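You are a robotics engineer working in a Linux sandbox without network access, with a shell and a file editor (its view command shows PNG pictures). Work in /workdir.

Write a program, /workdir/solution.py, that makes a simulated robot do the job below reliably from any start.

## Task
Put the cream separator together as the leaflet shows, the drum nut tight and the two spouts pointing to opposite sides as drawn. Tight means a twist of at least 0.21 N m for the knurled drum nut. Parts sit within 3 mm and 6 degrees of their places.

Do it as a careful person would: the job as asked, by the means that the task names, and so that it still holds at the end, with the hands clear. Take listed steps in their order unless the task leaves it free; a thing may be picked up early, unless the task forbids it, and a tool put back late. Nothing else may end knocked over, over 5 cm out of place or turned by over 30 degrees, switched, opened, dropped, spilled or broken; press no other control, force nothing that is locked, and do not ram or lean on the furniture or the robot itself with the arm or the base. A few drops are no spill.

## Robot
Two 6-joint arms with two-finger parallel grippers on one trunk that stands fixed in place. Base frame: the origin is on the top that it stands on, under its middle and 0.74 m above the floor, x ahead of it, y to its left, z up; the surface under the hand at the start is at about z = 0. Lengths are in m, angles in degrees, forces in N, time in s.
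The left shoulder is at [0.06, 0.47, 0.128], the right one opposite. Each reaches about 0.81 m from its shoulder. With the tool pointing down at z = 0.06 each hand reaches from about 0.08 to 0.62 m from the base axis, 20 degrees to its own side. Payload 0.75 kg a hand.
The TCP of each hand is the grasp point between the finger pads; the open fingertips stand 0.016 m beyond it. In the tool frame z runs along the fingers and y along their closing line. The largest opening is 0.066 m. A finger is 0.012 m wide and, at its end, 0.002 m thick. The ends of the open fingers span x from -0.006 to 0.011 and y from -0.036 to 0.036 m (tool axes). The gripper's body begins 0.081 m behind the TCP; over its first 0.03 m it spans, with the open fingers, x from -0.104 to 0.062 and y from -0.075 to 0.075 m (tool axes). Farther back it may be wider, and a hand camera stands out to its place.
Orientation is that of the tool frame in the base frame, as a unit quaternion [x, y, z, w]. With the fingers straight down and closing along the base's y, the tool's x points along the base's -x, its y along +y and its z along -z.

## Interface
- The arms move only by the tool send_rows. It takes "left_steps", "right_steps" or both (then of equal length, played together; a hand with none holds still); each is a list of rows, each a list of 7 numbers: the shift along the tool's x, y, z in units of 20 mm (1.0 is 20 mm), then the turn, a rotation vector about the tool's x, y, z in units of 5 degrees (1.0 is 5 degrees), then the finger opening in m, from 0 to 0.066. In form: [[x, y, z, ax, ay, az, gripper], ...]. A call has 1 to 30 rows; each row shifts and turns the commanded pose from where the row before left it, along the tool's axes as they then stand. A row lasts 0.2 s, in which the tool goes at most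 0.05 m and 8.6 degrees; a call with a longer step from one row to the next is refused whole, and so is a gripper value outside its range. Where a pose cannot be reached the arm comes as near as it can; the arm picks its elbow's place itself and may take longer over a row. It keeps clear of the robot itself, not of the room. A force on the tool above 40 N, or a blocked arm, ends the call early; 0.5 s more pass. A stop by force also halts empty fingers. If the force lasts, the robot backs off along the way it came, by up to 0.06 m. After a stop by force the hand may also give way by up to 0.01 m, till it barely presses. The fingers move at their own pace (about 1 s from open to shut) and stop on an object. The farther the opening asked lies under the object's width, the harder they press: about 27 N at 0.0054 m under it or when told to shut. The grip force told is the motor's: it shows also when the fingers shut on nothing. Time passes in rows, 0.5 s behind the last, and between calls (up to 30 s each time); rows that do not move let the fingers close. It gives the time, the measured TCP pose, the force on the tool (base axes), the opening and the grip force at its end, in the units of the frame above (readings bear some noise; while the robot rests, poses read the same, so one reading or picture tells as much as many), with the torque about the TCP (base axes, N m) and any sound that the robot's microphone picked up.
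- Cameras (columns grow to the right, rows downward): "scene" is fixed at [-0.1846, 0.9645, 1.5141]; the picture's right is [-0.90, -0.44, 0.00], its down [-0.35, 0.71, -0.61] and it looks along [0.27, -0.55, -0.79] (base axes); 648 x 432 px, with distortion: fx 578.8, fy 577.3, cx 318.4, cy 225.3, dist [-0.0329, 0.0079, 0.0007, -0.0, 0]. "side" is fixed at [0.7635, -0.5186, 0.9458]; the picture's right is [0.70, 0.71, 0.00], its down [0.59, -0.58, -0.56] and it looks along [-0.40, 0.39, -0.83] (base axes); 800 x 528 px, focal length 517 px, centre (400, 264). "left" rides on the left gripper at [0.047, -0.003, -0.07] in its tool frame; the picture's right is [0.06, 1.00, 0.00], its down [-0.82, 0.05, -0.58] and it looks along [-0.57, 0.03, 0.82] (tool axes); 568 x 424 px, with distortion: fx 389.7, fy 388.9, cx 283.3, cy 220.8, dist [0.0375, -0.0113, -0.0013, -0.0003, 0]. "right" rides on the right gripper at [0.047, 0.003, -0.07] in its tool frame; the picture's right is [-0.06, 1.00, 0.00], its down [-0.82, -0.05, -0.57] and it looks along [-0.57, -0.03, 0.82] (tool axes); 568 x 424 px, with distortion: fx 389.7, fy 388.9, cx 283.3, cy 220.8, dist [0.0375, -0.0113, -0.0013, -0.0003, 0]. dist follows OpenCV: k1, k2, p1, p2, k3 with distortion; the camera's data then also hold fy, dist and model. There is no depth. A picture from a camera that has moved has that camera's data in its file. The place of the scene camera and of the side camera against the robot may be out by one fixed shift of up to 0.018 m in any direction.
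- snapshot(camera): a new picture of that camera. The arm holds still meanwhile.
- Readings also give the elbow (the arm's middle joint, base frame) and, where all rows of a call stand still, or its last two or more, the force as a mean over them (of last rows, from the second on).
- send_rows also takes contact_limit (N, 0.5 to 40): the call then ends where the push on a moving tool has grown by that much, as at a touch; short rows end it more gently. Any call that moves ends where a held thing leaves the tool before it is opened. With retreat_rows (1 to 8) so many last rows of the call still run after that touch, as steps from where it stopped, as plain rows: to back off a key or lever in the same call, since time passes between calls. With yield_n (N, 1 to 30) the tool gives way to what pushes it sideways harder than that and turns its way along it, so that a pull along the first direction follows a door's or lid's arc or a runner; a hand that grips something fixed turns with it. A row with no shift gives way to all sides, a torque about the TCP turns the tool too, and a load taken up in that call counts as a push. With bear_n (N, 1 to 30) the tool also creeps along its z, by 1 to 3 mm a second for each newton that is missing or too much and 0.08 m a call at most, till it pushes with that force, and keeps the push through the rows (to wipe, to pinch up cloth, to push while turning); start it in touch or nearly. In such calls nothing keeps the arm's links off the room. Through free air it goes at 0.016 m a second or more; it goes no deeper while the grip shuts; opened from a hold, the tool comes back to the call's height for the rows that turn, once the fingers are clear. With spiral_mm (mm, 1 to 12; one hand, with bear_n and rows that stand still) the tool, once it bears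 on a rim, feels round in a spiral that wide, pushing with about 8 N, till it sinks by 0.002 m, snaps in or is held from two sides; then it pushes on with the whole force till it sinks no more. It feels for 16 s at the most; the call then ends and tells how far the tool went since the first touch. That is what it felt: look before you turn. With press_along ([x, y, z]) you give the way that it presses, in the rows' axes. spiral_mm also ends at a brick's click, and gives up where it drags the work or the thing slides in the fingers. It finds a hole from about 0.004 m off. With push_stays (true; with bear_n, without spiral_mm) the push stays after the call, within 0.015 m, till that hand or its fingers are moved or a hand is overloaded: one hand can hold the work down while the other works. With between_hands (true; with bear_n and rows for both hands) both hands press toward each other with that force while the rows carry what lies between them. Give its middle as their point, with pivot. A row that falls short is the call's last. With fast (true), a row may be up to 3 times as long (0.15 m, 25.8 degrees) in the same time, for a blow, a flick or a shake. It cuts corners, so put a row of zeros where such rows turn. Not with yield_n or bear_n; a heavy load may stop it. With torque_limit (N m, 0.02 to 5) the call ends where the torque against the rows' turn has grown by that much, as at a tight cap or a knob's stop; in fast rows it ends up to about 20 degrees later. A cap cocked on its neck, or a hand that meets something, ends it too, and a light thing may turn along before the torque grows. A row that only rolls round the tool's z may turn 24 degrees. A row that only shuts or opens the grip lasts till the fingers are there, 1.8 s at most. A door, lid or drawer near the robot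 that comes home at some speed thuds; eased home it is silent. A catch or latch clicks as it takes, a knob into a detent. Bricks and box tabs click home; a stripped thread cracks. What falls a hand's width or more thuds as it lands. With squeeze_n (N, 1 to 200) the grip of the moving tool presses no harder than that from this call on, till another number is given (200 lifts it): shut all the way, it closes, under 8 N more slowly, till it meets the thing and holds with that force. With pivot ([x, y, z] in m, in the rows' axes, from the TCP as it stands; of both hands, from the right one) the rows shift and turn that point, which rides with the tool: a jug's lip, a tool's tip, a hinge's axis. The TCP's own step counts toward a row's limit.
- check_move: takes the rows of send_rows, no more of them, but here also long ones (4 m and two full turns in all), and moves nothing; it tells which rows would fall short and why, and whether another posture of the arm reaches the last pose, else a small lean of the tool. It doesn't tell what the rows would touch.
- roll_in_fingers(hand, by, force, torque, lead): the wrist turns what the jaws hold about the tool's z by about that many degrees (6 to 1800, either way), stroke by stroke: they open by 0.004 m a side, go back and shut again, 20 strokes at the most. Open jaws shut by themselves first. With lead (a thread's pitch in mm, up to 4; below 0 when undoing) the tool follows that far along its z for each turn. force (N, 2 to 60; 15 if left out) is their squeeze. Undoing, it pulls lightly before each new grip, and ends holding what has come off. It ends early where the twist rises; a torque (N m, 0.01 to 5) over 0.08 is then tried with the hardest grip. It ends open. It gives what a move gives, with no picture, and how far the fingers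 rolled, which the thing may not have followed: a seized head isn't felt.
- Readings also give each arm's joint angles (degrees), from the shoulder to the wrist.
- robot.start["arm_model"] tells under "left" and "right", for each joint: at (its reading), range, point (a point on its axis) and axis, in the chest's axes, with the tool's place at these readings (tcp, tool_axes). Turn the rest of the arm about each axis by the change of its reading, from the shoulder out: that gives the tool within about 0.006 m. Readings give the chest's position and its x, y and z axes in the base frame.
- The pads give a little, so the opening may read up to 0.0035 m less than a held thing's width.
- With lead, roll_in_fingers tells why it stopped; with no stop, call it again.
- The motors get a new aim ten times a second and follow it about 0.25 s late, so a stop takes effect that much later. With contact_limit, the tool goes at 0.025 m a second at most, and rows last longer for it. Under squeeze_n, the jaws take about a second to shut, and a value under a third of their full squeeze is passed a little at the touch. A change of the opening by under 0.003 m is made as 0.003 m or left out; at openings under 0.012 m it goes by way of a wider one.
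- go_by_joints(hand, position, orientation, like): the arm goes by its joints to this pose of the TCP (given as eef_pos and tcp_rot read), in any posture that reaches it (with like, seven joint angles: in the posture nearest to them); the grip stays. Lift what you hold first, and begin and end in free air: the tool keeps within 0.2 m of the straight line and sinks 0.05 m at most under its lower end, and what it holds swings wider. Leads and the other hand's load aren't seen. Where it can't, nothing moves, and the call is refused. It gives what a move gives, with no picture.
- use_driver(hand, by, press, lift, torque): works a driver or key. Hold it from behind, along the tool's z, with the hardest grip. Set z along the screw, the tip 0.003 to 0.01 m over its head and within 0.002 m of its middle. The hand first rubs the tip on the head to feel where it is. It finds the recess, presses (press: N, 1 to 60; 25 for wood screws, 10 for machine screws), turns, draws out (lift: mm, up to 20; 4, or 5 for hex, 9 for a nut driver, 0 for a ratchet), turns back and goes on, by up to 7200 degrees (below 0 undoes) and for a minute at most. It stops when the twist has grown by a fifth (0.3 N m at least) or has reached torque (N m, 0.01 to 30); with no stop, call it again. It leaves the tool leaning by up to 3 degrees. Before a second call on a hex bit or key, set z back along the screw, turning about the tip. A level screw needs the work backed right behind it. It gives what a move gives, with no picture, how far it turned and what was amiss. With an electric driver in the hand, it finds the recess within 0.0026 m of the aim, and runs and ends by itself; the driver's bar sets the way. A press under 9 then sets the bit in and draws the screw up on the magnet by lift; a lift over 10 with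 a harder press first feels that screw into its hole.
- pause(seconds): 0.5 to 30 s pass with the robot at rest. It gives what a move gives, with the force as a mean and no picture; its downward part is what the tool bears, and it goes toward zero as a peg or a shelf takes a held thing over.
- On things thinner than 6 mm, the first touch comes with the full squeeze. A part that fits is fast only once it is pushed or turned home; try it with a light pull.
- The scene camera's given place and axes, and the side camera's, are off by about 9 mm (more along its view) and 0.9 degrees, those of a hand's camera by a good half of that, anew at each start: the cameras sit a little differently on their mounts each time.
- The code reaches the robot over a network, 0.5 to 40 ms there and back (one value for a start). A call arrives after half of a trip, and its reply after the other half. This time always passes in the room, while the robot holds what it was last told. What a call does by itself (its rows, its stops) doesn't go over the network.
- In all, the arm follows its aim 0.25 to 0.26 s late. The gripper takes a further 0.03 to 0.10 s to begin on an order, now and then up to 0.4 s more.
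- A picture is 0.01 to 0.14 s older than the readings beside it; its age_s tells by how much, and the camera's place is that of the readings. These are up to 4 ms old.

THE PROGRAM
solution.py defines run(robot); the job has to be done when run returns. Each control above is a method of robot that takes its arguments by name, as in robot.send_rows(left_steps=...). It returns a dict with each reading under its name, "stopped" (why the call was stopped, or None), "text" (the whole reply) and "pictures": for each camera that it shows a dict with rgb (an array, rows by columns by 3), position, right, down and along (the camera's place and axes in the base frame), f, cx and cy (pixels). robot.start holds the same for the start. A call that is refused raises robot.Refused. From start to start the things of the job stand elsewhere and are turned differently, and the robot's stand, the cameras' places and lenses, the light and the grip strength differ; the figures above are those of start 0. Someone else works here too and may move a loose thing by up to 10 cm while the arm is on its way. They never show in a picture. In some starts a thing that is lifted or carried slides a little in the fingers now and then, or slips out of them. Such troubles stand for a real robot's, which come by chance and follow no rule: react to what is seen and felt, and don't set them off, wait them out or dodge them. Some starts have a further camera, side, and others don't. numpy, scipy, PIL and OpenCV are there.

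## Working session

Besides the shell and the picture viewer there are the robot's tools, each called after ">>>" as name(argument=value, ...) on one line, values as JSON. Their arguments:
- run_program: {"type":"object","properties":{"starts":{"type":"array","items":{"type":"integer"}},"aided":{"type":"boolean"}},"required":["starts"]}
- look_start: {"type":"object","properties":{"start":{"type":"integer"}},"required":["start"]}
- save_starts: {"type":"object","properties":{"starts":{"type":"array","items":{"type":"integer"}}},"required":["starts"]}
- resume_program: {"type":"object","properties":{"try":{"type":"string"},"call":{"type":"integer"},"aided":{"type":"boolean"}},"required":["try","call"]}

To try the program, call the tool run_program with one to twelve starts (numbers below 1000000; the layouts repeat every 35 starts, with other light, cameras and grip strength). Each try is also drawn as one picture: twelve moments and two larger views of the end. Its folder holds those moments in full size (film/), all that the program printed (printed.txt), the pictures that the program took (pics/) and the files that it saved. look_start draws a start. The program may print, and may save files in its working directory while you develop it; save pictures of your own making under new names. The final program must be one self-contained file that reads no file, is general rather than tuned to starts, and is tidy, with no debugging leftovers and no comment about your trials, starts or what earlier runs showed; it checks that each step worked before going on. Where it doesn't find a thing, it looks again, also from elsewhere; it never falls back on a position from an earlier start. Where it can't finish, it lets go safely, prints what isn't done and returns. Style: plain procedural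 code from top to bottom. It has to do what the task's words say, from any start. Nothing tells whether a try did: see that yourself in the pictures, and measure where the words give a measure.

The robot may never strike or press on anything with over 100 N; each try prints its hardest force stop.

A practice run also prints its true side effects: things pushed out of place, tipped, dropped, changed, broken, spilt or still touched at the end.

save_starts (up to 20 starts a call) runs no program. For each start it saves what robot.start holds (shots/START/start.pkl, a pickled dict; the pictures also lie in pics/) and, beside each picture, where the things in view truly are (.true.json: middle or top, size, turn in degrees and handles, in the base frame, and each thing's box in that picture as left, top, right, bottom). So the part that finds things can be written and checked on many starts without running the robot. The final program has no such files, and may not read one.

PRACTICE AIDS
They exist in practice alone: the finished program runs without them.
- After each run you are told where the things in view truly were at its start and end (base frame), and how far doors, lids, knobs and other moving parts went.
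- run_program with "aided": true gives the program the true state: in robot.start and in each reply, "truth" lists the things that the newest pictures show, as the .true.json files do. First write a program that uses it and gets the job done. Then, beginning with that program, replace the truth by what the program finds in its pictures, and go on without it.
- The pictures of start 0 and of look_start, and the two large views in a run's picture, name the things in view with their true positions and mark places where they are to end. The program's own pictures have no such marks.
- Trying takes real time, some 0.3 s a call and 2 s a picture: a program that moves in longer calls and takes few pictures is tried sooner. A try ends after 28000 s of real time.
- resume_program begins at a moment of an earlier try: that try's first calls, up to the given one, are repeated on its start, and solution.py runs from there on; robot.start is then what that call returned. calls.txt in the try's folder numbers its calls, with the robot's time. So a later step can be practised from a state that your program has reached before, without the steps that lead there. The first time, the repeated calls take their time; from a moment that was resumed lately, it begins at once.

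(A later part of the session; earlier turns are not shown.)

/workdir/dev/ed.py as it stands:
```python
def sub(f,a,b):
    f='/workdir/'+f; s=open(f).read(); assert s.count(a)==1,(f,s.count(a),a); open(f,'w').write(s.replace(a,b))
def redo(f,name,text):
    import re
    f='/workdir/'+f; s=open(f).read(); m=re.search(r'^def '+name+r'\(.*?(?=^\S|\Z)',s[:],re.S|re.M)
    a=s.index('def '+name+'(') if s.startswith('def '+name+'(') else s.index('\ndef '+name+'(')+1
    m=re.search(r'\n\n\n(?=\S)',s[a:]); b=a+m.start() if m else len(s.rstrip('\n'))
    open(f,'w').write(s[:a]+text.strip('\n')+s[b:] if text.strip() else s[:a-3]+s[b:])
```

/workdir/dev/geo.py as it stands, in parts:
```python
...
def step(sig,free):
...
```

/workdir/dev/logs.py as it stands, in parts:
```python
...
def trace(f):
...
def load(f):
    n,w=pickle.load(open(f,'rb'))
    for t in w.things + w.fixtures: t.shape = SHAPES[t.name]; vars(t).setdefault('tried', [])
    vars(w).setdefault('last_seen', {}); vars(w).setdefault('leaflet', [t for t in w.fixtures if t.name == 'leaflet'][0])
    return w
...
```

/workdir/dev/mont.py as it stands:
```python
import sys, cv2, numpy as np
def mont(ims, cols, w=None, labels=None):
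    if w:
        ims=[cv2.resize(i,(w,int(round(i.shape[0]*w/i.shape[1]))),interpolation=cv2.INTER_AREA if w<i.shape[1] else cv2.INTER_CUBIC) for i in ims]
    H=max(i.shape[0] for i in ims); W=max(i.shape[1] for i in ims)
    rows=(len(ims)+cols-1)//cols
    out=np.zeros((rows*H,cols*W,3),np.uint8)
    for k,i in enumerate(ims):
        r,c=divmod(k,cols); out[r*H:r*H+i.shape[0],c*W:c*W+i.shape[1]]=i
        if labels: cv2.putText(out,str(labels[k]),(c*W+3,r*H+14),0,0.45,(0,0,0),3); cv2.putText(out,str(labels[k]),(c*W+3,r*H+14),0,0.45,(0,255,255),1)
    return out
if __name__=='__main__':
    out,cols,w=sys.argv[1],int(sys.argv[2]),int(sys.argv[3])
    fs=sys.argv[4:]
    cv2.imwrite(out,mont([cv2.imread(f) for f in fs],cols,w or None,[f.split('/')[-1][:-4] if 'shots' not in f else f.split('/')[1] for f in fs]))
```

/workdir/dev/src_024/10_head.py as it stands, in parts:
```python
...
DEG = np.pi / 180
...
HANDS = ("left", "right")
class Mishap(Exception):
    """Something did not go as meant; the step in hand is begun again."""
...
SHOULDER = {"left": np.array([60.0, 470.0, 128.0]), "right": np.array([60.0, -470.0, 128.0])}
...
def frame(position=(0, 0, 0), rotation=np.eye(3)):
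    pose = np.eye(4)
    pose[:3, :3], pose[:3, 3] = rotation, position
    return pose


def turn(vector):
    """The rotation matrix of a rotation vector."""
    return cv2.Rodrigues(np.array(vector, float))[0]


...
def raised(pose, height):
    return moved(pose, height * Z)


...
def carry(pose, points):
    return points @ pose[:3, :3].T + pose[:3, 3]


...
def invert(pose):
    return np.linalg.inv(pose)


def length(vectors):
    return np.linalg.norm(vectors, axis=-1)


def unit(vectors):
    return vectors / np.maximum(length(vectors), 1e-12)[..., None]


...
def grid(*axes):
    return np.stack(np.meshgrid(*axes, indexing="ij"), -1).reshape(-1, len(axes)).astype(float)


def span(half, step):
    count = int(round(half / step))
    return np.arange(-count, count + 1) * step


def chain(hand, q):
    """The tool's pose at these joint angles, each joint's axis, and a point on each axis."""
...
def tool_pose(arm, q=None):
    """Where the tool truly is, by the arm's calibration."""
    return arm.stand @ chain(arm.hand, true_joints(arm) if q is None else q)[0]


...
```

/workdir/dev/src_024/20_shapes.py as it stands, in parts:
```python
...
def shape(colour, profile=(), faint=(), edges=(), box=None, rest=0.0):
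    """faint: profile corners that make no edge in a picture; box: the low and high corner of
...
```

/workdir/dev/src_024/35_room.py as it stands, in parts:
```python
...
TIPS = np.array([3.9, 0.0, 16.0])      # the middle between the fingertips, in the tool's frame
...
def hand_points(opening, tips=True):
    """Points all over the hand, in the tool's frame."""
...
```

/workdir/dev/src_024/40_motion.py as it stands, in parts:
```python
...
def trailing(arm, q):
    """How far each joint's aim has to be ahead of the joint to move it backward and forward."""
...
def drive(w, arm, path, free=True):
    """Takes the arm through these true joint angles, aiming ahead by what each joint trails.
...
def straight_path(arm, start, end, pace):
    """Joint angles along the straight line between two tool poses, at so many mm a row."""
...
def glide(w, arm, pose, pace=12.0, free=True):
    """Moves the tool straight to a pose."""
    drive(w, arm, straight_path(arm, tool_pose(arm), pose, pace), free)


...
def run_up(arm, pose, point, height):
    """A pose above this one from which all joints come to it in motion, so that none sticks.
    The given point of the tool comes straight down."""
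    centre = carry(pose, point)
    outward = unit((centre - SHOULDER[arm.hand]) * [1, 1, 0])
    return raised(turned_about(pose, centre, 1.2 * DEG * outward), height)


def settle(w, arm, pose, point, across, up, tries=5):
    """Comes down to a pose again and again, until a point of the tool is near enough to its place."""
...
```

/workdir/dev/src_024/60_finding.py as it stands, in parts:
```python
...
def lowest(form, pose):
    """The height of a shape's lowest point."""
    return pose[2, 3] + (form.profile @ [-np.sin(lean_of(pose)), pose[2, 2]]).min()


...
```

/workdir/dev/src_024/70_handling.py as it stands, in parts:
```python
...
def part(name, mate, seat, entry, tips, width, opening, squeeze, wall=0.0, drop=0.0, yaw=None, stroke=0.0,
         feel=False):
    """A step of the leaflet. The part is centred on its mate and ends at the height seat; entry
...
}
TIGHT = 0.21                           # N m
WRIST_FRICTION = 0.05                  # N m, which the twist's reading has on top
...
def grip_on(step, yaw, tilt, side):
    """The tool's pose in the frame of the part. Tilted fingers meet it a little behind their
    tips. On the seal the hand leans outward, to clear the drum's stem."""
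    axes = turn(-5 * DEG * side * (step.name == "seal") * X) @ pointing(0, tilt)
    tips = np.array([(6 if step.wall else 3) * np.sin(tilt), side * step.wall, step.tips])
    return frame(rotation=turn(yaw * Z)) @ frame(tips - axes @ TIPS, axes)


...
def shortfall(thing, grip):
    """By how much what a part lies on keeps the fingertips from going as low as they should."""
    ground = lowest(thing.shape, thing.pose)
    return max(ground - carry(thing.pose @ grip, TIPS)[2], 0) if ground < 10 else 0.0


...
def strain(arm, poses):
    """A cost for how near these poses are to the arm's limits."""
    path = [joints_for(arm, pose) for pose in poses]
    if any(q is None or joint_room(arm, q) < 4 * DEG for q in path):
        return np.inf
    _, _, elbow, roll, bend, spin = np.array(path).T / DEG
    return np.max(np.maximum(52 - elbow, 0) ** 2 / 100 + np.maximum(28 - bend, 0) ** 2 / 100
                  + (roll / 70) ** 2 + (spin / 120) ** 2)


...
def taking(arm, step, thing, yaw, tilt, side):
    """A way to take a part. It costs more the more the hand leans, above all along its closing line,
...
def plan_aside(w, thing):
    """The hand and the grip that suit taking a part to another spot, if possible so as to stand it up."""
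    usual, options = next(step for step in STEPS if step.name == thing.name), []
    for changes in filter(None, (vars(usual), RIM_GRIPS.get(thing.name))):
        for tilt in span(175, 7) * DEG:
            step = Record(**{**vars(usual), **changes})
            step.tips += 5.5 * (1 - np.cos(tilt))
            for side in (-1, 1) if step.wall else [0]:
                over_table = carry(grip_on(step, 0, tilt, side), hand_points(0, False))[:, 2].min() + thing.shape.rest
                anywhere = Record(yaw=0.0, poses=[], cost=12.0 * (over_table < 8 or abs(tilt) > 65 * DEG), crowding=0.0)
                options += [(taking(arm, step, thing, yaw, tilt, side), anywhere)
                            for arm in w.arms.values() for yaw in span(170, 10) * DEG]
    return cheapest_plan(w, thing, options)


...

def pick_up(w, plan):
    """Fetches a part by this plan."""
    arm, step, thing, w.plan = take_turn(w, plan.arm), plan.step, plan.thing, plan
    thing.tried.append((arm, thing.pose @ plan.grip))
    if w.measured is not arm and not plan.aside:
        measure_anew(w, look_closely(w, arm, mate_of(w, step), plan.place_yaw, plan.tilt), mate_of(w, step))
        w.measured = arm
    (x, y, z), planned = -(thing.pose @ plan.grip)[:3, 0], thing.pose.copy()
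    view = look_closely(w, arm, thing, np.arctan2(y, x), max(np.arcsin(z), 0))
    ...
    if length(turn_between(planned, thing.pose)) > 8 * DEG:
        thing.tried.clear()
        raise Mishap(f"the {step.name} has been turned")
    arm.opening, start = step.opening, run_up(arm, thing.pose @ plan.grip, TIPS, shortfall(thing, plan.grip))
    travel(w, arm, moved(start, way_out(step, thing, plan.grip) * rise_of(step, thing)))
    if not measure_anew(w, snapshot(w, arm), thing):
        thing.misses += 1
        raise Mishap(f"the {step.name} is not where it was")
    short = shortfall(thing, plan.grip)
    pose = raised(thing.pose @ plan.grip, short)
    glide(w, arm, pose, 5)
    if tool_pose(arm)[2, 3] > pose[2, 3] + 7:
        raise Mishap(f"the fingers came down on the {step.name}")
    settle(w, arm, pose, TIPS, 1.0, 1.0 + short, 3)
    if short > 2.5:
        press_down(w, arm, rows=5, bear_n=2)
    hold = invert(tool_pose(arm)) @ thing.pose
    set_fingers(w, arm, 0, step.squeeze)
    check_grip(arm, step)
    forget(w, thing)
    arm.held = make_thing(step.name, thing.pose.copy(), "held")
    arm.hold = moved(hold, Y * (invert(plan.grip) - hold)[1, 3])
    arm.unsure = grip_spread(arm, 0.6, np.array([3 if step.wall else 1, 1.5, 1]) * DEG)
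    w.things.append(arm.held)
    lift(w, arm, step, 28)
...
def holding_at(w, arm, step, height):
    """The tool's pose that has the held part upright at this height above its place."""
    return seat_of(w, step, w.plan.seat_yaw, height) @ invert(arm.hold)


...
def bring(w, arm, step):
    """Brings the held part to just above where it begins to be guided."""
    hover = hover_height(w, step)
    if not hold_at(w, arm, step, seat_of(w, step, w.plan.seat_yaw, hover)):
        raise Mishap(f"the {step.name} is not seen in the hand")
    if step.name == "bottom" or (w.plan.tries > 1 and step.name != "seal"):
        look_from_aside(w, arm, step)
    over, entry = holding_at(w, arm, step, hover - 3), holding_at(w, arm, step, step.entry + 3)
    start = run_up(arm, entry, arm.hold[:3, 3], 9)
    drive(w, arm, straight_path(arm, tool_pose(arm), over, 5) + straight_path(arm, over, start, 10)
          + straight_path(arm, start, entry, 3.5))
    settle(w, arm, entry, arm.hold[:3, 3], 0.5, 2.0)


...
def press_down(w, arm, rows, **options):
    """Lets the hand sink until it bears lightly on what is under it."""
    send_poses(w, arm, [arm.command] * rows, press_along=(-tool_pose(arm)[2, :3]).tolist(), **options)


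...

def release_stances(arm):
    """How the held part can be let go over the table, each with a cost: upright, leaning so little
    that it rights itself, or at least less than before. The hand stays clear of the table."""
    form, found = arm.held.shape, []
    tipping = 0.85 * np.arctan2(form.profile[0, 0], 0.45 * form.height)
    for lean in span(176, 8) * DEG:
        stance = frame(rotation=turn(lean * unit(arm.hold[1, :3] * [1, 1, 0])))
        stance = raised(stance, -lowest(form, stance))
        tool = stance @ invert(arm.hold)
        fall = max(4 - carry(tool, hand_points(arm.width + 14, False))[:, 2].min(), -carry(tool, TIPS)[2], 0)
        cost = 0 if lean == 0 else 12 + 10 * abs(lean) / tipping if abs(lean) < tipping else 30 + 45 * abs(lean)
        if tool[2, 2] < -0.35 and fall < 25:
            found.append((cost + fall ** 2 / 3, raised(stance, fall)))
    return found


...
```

```bash
cd /workdir && cat > /tmp/q.py <<'EOF'
import sys; sys.path.insert(0,'/workdir/dev')
from logs import *
T=trace('/workdir/runs/024_start61')
for t in T:
    if t['h']=='left' and 130<=t['n']<=147:
        A=np.array([a for a in t['aims'] if a is not None])/DEG
        print(t['n'],'q',t['q']/DEG,'aim-q',A[-1]-t['q']/DEG,'aim range',A.min(0)-A[-1],A.max(0)-A[-1],t['r']['left_force'],t['r']['left_moment'])
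EOF
python /tmp/q.py; awk '$1>=129 && $1<=137' runs/024_start61/notes.txt | cut -c1-220;  cd runs/024_start61/ov; python /workdir/dev/mont.py /workdir/dev/v/a.png 2 568 $(ls | awk '$1>"0130" && $1<"0137"')
```

```text
131 q [-57.18  12.86  82.81  -3.71  58.9    0.27] aim-q [-0.17 -0.15 -0.88  0.01 -0.52  0.1 ] aim range [  0.   -32.86   0.    -0.96   0.    -0.44] [56.68  0.   21.79  0.   35.21  0.  ] [-4.0, 8.0, -2.4] [0.14, 0.06, -0.02]
133 q [-32.13 -44.95 152.28  -3.34  60.52  -3.23] aim-q [-0.29 -0.51  0.21  0.21 -0.64 -0.57] aim range [-23.68   0.   -67.35  -0.45  -1.53   0.  ] [ 0.   54.25  0.    0.    0.    4.1 ] [4.5, -3.4, 1.2] [0.01, 0.08, -0.03]
135 q [-34.44 -36.93 158.16   0.56  36.91  -8.02] aim-q [-0.49  0.21  0.26  0.61 -0.36 -0.86] aim range [ 0.   -5.54 -4.21 -3.08  0.    0.  ] [ 1.8   0.    0.    0.   16.52  3.81] [-0.4, 0.7, 4.4] [0.09, 0.2, 0.05]
137 q [-33.51 -32.39 162.04  -0.63  28.39  -6.72] aim-q [ 0.73  2.03  0.25 -0.85 -2.01  1.03] aim range [-1.61 -5.98 -3.64  0.    0.   -2.34] [0.   0.   0.   1.87 9.46 0.  ] [-1.6, -1.5, 5.6] [0.11, 0.14, -0.01]
138 q [-32.59 -31.37 161.67  -1.61  27.82  -5.02] aim-q [ 0.2   1.51  0.58 -0.26 -1.94 -0.17] aim range [-2.48 -3.32 -2.34  0.    0.   -4.88] [0.   0.   0.   3.99 3.91 0.  ] [-1.1, -0.3, 4.5] [0.14, 0.17, 0.01]
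139 q [-33.1  -31.59 161.68  -0.9   28.16  -6.6 ] aim-q [ 0.64  2.1   0.73 -0.86 -2.73  1.14] aim range [-2.41 -3.69 -2.49  0.    0.   -4.6 ] [0.   0.   0.   3.89 4.36 0.  ] [-1.2, -0.1, 4.7] [0.14, 0.18, -0.03]
140 q [-33.67 -31.24 161.58   0.22  28.11  -7.99] aim-q [ 1.39  2.24  0.97 -2.24 -3.18  3.02] aim range [-2.6  -4.18 -2.63  0.    0.   -5.1 ] [0.   0.   0.   4.14 4.86 0.  ] [-1.7, -1.0, 4.8] [0.12, 0.1, 0.0]
141 q [-33.67 -31.23 161.72   0.18  28.01  -8.02] aim-q [ 1.39  2.23  0.83 -2.19 -3.08  3.06] aim range [0. 0. 0. 0. 0. 0.] [0. 0. 0. 0. 0. 0.] [-1.1, 1.7, 10.0] [0.16, 0.22, 0.01]
142 q [-35.   -37.41 156.92  -0.53  38.77  -7.52] aim-q [ 1.17 -0.17  0.25 -1.36 -1.8   1.76] aim range [-0.02  0.    0.    0.   -8.62 -2.45] [0.   5.29 3.3  2.16 0.   0.  ] [1.8, -1.3, -5.3] [-0.06, -0.19, -0.01]
143 q [-58.11  31.49  52.13  -3.91  75.71   0.2 ] aim-q [ 0.47 -1.03  1.68 -0.65 -2.07  0.64] aim range [  0.   -64.01   0.     0.   -34.38  -8.47] [21.82  0.   99.17  4.15  0.    0.  ] [-7.2, 12.0, -4.8] [-0.18, -0.01, 0.03]
145 q [-57.24  29.43  65.67  -3.4   61.59  -0.03] aim-q [ 0.89  0.01  1.42 -0.93 -1.49  0.66] aim range [ -1.5   -3.74 -14.63  -0.4    0.    -1.91] [ 0.    2.2   0.    2.63 14.    0.38] [0.9, -3.4, 9.5] [0.16, 0.12, -0.02]
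146 q [-57.26  29.64  65.33  -3.74  62.33  -0.03] aim-q [ 0.8  -0.54  2.04 -0.62 -1.73  0.56] aim range [-1.37 -3.42 -2.94  0.   -0.43 -1.86] [0.   0.4  0.   2.64 3.08 0.  ] [-0.5, -1.6, 5.0] [0.08, 0.0, 0.01]
147 q [-57.18  29.38  66.3   -3.63  62.6   -0.05] aim-q [ 0.64 -0.71  1.51 -0.58 -1.74  0.47] aim range [-1.28 -2.99 -3.39  0.    0.   -1.75] [0.   0.56 0.   2.49 2.82 0.  ] [-2.0, 0.1, 0.5] [0.02, -0.04, 0.02]
129 256   view 129 right play [ 0.01 -0.02  0.01  0.    0.02  0.01] base:0.99[-0.  -0.1  0.1] tap:0.95 float:0.95 hood:0.98 top disc:0.84 disc:0.93 bottom:0.75[0.1 0.1 0.5] seal:0.96[ 0.3  0.3 -0.5] missed []
129 256 SEAT distributor 0.81 91 [ 0.46  0.17 91.49] lean [-0.16 -0.36] mate [ 0.18 -0.01]
129 256 CHECKPOINT done3 cpu 41 10:09:53 MB 275
129 256 PLAN disc standing [227. 366.  21.] lean 0 ('left', '', 'tilt', 21, 'place', -58, 'cost', 3.0) cpu 0.18
132 264   view 132 left play [-0.02 -0.   -0.01  0.02  0.03 -0.01] base:0.99[-0.1  0.   0.2] cream spout:0.90 tap:0.96 float:0.93 bottom:0.97[-0.   0.2  0.3] seal:0.95[ 0.3 -0.4 -0.6] distributor:0.92[-0.1  0.3  0.3] mis
134 268   view 134 left play [-0.01  0.    0.08 -0.02 -0.    0.03] top disc:0.84 disc:0.85 disc:0.91 disc:0.96 disc:0.95 disc:0.94 disc:0.94 disc:0.97 missed []
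136 270   view 136 left play [ 0.   -0.    0.08 -0.   -0.05  0.01] float:0.95 hood:0.98 top disc:0.85 disc:0.95 disc:0.90 disc:0.91 disc:0.95 disc:0.92 disc:0.98 missed []
```

View /workdir/dev/v/a.png

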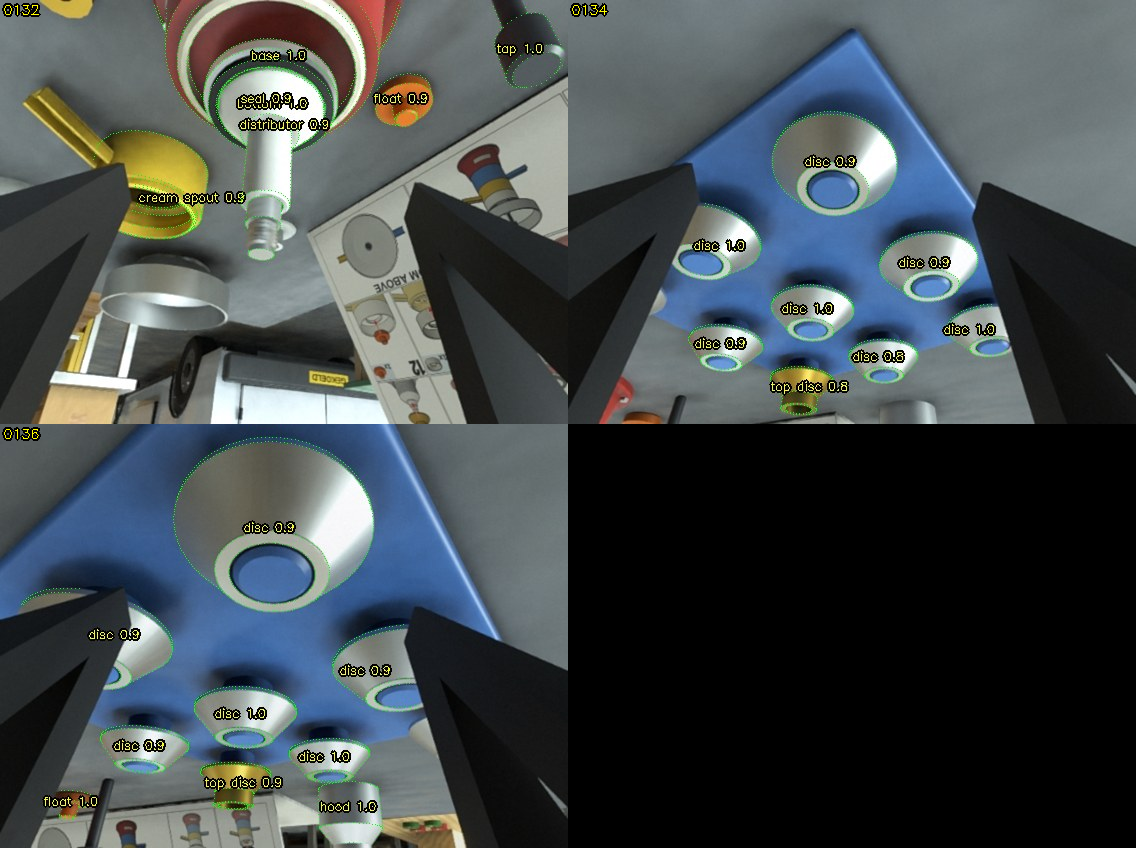

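```bash
cd /workdir && cat > /tmp/q.py <<'EOF'
import sys; sys.path.insert(0,'/workdir/dev')
from logs import *
R=[]
for d in sorted(glob.glob('/workdir/runs/02[0234]_start*')):
    try: T=trace(d)
    except Exception as e: continue
    lost={h:False for h in HANDS}
    for t in T:
        if 'bear_n' in t['args'] or t['r']['stopped']: lost[t['h']]=True
        if 'position' in t['args']: lost[t['h']]=False
        if lost[t['h']] or t['aims'][-1] is None: continue
        R.append((int(d[-14:-11] if d[-11]=='_' else d.split('/')[-1][:3]),int(d.split('start')[-1]),t['n'],*t['q']/DEG,*(t['aims'][-1]-t['q'])/DEG,*chain(t['h'],t['q'])[0][:3,3]-SHOULDER[t['h']]*[1,1,0]))
R=np.array(R); pickle.dump(R,open('/tmp/R.pkl','wb')); print(len(R))
for lo in range(146,172,2):
    m=(R[:,5]>=lo)&(R[:,5]<lo+2)
    if m.sum(): print(lo,m.sum(),'mean',R[m,9:15].mean(0),'max',np.abs(R[m,9:15]).max(0))
print(R[:,3:9].min(0),R[:,3:9].max(0))
m=R[:,5]>158
for r in R[m][::2][:40]: print(r[:3].astype(int),r[3:9].round(0),r[9:15].round(1),round(length(r[15:17])),round(r[17]))
S=pickle.load(open('/workdir/shots/0/start.pkl','rb')); print([j['range'] for j in (S['arm_model']['left']['joints'] if 'joints' in S['arm_model']['left'] else [])])
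EOF
python /tmp/q.py
```

```text
12088
146 52 mean [ 0.17  0.29  0.11 -0.43 -0.51  0.59] max [0.97 3.95 3.97 4.39 3.89 5.85]
148 49 mean [ 0.08 -0.58 -0.1  -0.09 -0.19  0.09] max [1.83 1.63 0.92 1.56 0.85 1.97]
150 53 mean [ 0.13 -0.26 -0.21 -0.2   0.09  0.26] max [1.95 1.7  3.01 3.04 3.57 4.54]
152 40 mean [ 0.2  -0.21 -0.02 -0.22 -0.1   0.29] max [2.11 1.38 2.93 3.77 3.29 5.31]
154 36 mean [ 0.19 -0.44 -0.19 -0.1  -0.13  0.21] max [0.94 1.64 1.   0.71 0.94 1.26]
156 25 mean [ 0.29 -0.2   0.03 -0.36 -0.25  0.45] max [1.17 1.4  0.82 1.36 1.8  1.76]
158 42 mean [ 0.34 -0.08  0.15 -0.17 -0.22  0.39] max [1.13 1.27 0.91 1.24 2.69 1.88]
160 17 mean [ 0.46  0.73  0.44 -0.94 -1.22  1.11] max [1.39 2.24 1.81 2.24 4.79 3.06]
162 24 mean [ 0.35 -0.07  0.1  -0.44 -0.16  0.56] max [1.47 2.03 1.05 2.77 2.01 3.8 ]
164 11 mean [ 0.42  1.42  0.68 -1.28 -1.97  1.39] max [1.25 4.77 2.26 6.49 6.49 7.45]
166 8 mean [ 0.38  0.18  0.09 -1.03 -0.1   1.17] max [1.2  0.55 0.41 2.37 0.49 3.25]
[-122.1   -65.03   17.92 -128.39   14.91 -164.  ] [136.1   64.52 166.62 133.67 119.74 166.81]
[ 20  20 107] [ 77. -37. 160. -32.  40.  66.] [ 0.4 -0.1  0.4 -0.4 -0.2  0.4] 201 65
[ 20  20 110] [ 79. -30. 163. -41.  33.  78.] [ 0.2 -0.6  0.4 -0.1  0.1 -0.2] 200 39
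[ 20  20 112] [ 79. -31. 163. -41.  33.  78.] [ 0.2 -0.3  0.3  0.4  0.2 -0.2] 201 40
[ 22  29 548] [-10. -32. 159.   5.  39. -15.] [ 0.2  0.   0.4 -0.3 -0.5  0.1] 179 40
[ 22  32 121] [ -3. -36. 162. -45.  40.  87.] [-0.1 -0.7  0.3 -1.  -0.6  0.3] 203 63
[ 22  32 124] [ -1. -26. 166. -60.  34. 105.] [ 0.   0.6  0.  -0.5 -0.1  0.4] 202 31
[ 22  32 126] [ -0. -26. 166. -59.  34. 105.] [-0.9  0.5  0.  -0.6 -0.6  0.1] 202 31
[ 22  33 572] [ 39. -32. 159.  -7.  38.  11.] [ 0.6  0.3  0.  -0.5 -0.2  0.7] 181 38
[ 22  33 574] [ 39. -32. 159.  -7.  39.  11.] [ 0.6  0.4  0.2 -0.6 -0.6  0.9] 181 41
[ 22  33 576] [ 39. -32. 159.  -7.  38.  10.] [ 1.1  0.2 -0.  -0.7 -0.2  1.7] 181 39
[22 34 88] [-64. -33. 159.   4.  28.  -7.] [-0.1  0.2 -0.1  0.2 -0.1 -0.5] 214 55
[ 22  37 130] [ -8. -29. 160.  -8.  36.  28.] [ 0.5  0.3  0.  -0.5 -0.2  0.7] 182 32
[ 22  37 570] [ 56. -32. 163. -26.  25.  50.] [ 1.5  0.5  0.4 -2.8 -0.4  3.8] 206 39
[ 22  37 572] [ 57. -32. 163. -27.  25.  51.] [ 1.   0.5  0.2 -1.9 -0.2  2.6] 206 38
[ 22  37 574] [ 58. -38. 160. -21.  34.  45.] [ 0.1 -0.8 -0.7  0.1 -0.1 -0.2] 206 65
[ 22  39 140] [ -67.  -20.  162.   60.   31. -106.] [ 0.8  0.   0.3  0.4 -1.  -0. ] 221 28
[ 22  39 142] [ -66.  -21.  162.   60.   30. -105.] [ 0.2  0.2  0.1  0.5 -0.3 -0.6] 222 28
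[ 22  39 161] [  0. -36. 163. -47.  35.  79.] [-0.1  0.3  0.2 -0.5 -0.3  0.1] 212 64
[ 22  39 164] [  3. -27. 167. -65.  28. 100.] [-0.3  0.   0.2  0.2 -0.1 -0.8] 213 34
[ 22  39 166] [  2. -27. 167. -64.  28.  98.] [ 0.3  0.2  0.2 -0.7  0.   1. ] 212 34
[23 46 76] [-59. -45. 163.  22.  30. -22.] [-0.4 -1.3 -0.2  0.1  0.4 -0.3] 205 76
[23 46 79] [-58. -41. 166.  22.  23. -23.] [ 0.9  0.  -0.1 -1.9 -0.1  2.6] 203 55
[23 46 81] [-57. -47. 162.  15.  32. -15.] [-0.3 -0.8 -1.   0.   0.5 -0.3] 202 82
[ 23  63 134] [136. -21. 163. -68.  50. 129.] [ 0.8 -0.4  0.  -0.5  0.7  1.1] 218 56
[ 23  63 138] [ 107.   -6.  166. -128.   35.  167.] [ 0.1  0.1  0.2  0.1  0.4 -0.2] 271 21
[ 23  63 140] [ 107.   -6.  166. -128.   35.  166.] [ 0.2  0.4  0.  -0.3  0.4  0.2] 269 21
[23 71 74] [ 10. -38. 161. -43.  52.  97.] [ 0.7 -0.5  0.3 -1.1  0.3  1.4] 188 74
[23 71 78] [-13. -18. 161. -64.  27. 105.] [ 0.5  0.6  0.1 -1.2  0.2  1.7] 238 28
[23 71 80] [-12. -18. 160. -65.  27. 106.] [ 0.2  0.6  0.1 -1.1  0.   1.3] 239 30
[ 23  71 112] [-78. -36. 160.  43.  53. -96.] [-0.6 -0.9  0.3  0.6 -0.2 -0.7] 191 76
[ 23  71 117] [ -56.  -18.  160.   64.   29. -104.] [ 0.5  0.1 -0.  -0.4 -0.5  0.6] 238 29
[ 23  71 119] [ -55.  -18.  160.   63.   28. -103.] [ 0.  -0.   0.1  0.1  0.  -0.1] 239 29
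[ 23  71 169] [ 12. -34. 158. -44.  55. 105.] [ 0.3 -0.5  0.2 -0.5 -0.   0.7] 193 77
[ 23  71 174] [-10. -16. 159. -63.  31. 110.] [ 0.4  0.3  0.3 -0.9 -0.1  1.2] 241 30
[ 23  71 180] [ 12. -33. 158. -45.  55. 106.] [ 0.5 -1.1  0.3  0.1  0.4  0.5] 196 77
[ 24  55 388] [ 77. -37. 160. -32.  40.  66.] [ 0.5 -1.   0.4 -0.4 -0.3  0.6] 201 67
[ 24  55 391] [ 79. -31. 163. -41.  33.  77.] [ 0.8 -0.   0.3 -0.5  0.2  1.2] 201 40
[ 24  55 393] [ 79. -37. 160. -33.  41.  68.] [ 0.7 -0.7 -0.9 -0.6  0.7  1.2] 201 68
[ 24  57 166] [-11. -25. 159.  -7.  25.   6.] [ 0.1 -0.3  0.4 -0.4 -0.1  0.3] 218 32
[ 24  57 168] [-11. -25. 159.  -7.  25.   7.] [-0.2 -0.3  0.2 -0.   0.1 -0.3] 217 31
[]
```

```bash
cd /workdir && python - <<'EOF'
import sys; sys.path.insert(0,'/workdir/dev')
from ed import *
H='src/70_handling.py'
sub(H,'''    return np.max(np.maximum(52 - elbow, 0) ** 2 / 100 + np.maximum(28 - bend, 0) ** 2 / 100
                  + (roll / 70) ** 2 + (spin / 120) ** 2)''','''    return np.max(np.maximum(52 - elbow, 0) ** 2 / 100 + np.maximum(elbow - 150, 0) ** 2 / 25
                  + np.maximum(28 - bend, 0) ** 2 / 100 + (roll / 70) ** 2 + (spin / 120) ** 2)''')
sub(H,'''    over, entry = holding_at(w, arm, step, hover - 3), holding_at(w, arm, step, step.entry + 3)
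    start = run_up(arm, entry, arm.hold[:3, 3], 9)
    drive(w, arm, straight_path(arm, tool_pose(arm), over, 5) + straight_path(arm, over, start, 10)
          + straight_path(arm, start, entry, 3.5))
''','''    over, entry = holding_at(w, arm, step, hover - 10), holding_at(w, arm, step, step.entry + 3)
    settle(w, arm, over, arm.hold[:3, 3], 2.0, 5.0, 4)
    start = run_up(arm, entry, arm.hold[:3, 3], 9)
    drive(w, arm, straight_path(arm, tool_pose(arm), start, 10) + straight_path(arm, start, entry, 3.5))
''')
sub(H,'''    short = shortfall(thing, plan.grip)
    pose = raised(thing.pose @ plan.grip, short)
    glide(w, arm, pose, 5)
    if tool_pose(arm)[2, 3] > pose[2, 3] + 7:
        raise Mishap(f"the fingers came down on the {step.name}")
    settle(w, arm, pose, TIPS, 1.0, 1.0 + short, 3)
    if short > 2.5:
        press_down(w, arm, rows=5, bear_n=2)
''','''    reach_for(w, arm, thing, plan.grip)
''')
sub(H,'''def pick_up(w, plan):''','''def reach_for(w, arm, thing, grip):
    """Brings the open fingers down around a part. As they may touch something there, the arm
    does not keep what it learns about its trailing."""
    short, trail = shortfall(thing, grip), arm.trail.copy()
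    pose = raised(thing.pose @ grip, short)
    try:
        glide(w, arm, pose, 5)
        if tool_pose(arm)[2, 3] > pose[2, 3] + 7:
            raise Mishap(f"the fingers came down on the {thing.name}")
        settle(w, arm, pose, TIPS, 1.0, 1.0 + short, 3)
        if short > 2.5:
            press_down(w, arm, rows=5, bear_n=2)
    finally:
        arm.trail = trail


def pick_up(w, plan):''')
sub(H,'''            for side in (-1, 1) if step.wall else [0]:
                over_table = carry(grip_on(step, 0, tilt, side), hand_points(0, False))[:, 2].min() + thing.shape.rest
                anywhere = Record(yaw=0.0, poses=[], cost=12.0 * (over_table < 8 or abs(tilt) > 65 * DEG), crowding=0.0)
                options += [(taking(arm, step, thing, yaw, tilt, side), anywhere)
                            for arm in w.arms.values() for yaw in span(170, 10) * DEG]''','''            left = abs(tilt - np.clip(tilt, *HAND_TILTS))
            anywhere = Record(yaw=0.0, poses=[], cost=left / (1.5 * DEG), crowding=0.0)
            options += [(taking(arm, step, thing, yaw, tilt, side), anywhere) for arm in w.arms.values()
                        for yaw, side in grid(span(170, 10) * DEG, (-1, 1) if step.wall else [0])]''')
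sub(H,'''TIGHT = 0.21''','''HAND_TILTS = -46 * DEG, 62 * DEG       # beyond these the hand's body comes lower than the fingers
TIGHT = 0.21''')
redo(H,'release_stances','''def release_stances(arm):
    """How the held part can be let go over the table, each with a cost: upright, leaning so little
    that it rights itself, or at least less than before. The hand stays clear of the table."""
    form, found = arm.held.shape, []
    tipping = 0.92 * np.arctan2(form.profile[0, 0], 0.45 * form.height)
    for lean in span(176, 4) * DEG:
        stance = frame(rotation=turn(lean * unit(arm.hold[1, :3] * [1, 1, 0])))
        stance = raised(stance, -lowest(form, stance))
        tool = stance @ invert(arm.hold)
        fall = max(7 - carry(tool, hand_points(arm.width + 14, False))[:, 2].min(), -carry(tool, TIPS)[2], 0)
        cost = 0 if lean == 0 else 12 + 25 * abs(lean) / tipping if abs(lean) < tipping else 130 + 45 * abs(lean)
        if tool[2, 2] < -0.25 and fall < 25:
            found.append((cost + fall ** 2 / 6, raised(stance, fall)))
    return sorted(found, key=lambda entry: entry[0])[:10]
''')
EOF
awk '$1>=286' runs/024_start59/notes.txt | grep -E 'FALLEN|MISHAP|view' | sed -E 's/ +/ /g' | cut -c1-150; cd runs/024_start59/ov; python /workdir/dev/mont.py /workdir/dev/v/a.png 4 480 $(ls | awk '$1>"0290"' | head -12)
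```

```text
288 520 FALLEN drop hood row 5 of 13
290 524 MISHAP DROPPED
295 531 view 295 left play [ 0.02 -0. 0. -0.01 0.02 -0.01] base:0.98[0. 0.1 0.2] float:0.82 seal:0.80[-17.7 12.5 20.7] disc:0.73[-4.3 2.7 4.1] top dis
295 531 FALLEN? hood 295 0 cpu 16.78
297 550 view 297 left play [ 0.01 -0.01 -0. -0. 0.01 -0.03] base:0.99[ 0.1 -0.1 0. ] tap:0.97 float:0.93 nut:0.96 bottom:0.97[0.1 0.1 0.2] seal:0.83[ 
297 550 FALLEN? hood 297 0 cpu 11.19
299 564 view 299 left play [0. 0. 0. 0. 0. 0.] missed []
299 564 FALLEN? hood 299 0 cpu 12.89
301 579 view 301 left play [0. 0. 0. 0. 0. 0.] missed []
301 579 FALLEN? hood 301 0 cpu 12.87
303 596 view 303 left play [ 0.01 0. 0. -0.01 -0.01 -0.02] base:0.96[ 0.2 -0.3 -0.1] skim spout:0.95 chamber:0.98 nut:0.98 missed []
303 596 FALLEN? hood 303 0 cpu 13.29
305 613 view 305 left play [ 0.02 -0.02 -0.02 -0. 0.02 -0.04] base:0.98[ 0.1 0. -0.1] holder:0.90 tap:0.85 float:0.92 seal:0.74[-6.5 14. 16.6] missed 
305 613 FALLEN? hood 305 0 cpu 9.02
307 625 view 307 left play [ 0.01 -0. -0.01 0.01 -0.02 -0.01] base:0.94[ 1. -0.4 -2.4] skim spout:0.97 chamber:0.99 nut:0.98 missed []
307 625 FALLEN? hood 307 0 cpu 10.16
310 641 view 310 right play [-0.01 0.01 0. -0.02 -0.04 0.02] cream spout:0.98 bowl:0.96 missed []
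310 641 FALLEN? hood 310 0 cpu 13.51
312 657 view 312 right play [-0.02 0.01 0.01 -0.03 -0.01 0.04] holder:0.89 cream spout:0.97 missed []
312 657 FALLEN? hood 312 0 cpu 7.36
314 668 view 314 right play [0. 0. 0. 0. 0. 0.] missed []
314 668 FALLEN? hood 314 0 cpu 12.07
316 684 view 316 right play [-0.02 -0.01 -0.01 -0. 0.03 -0.03] base:0.95[ 0. -0.4 0. ] tap:0.77 float:0.95 skim spout:0.92 cream spout:0.97 chamber:0.
316 684 FALLEN? hood 316 0 cpu 15.97
318 704 view 318 right play [0. 0. 0. 0. 0. 0.] missed []
318 704 FALLEN? hood 318 0 cpu 17.53
318 704 MISHAP the hood is not found
318 704 MISHAP the hood is not found
```

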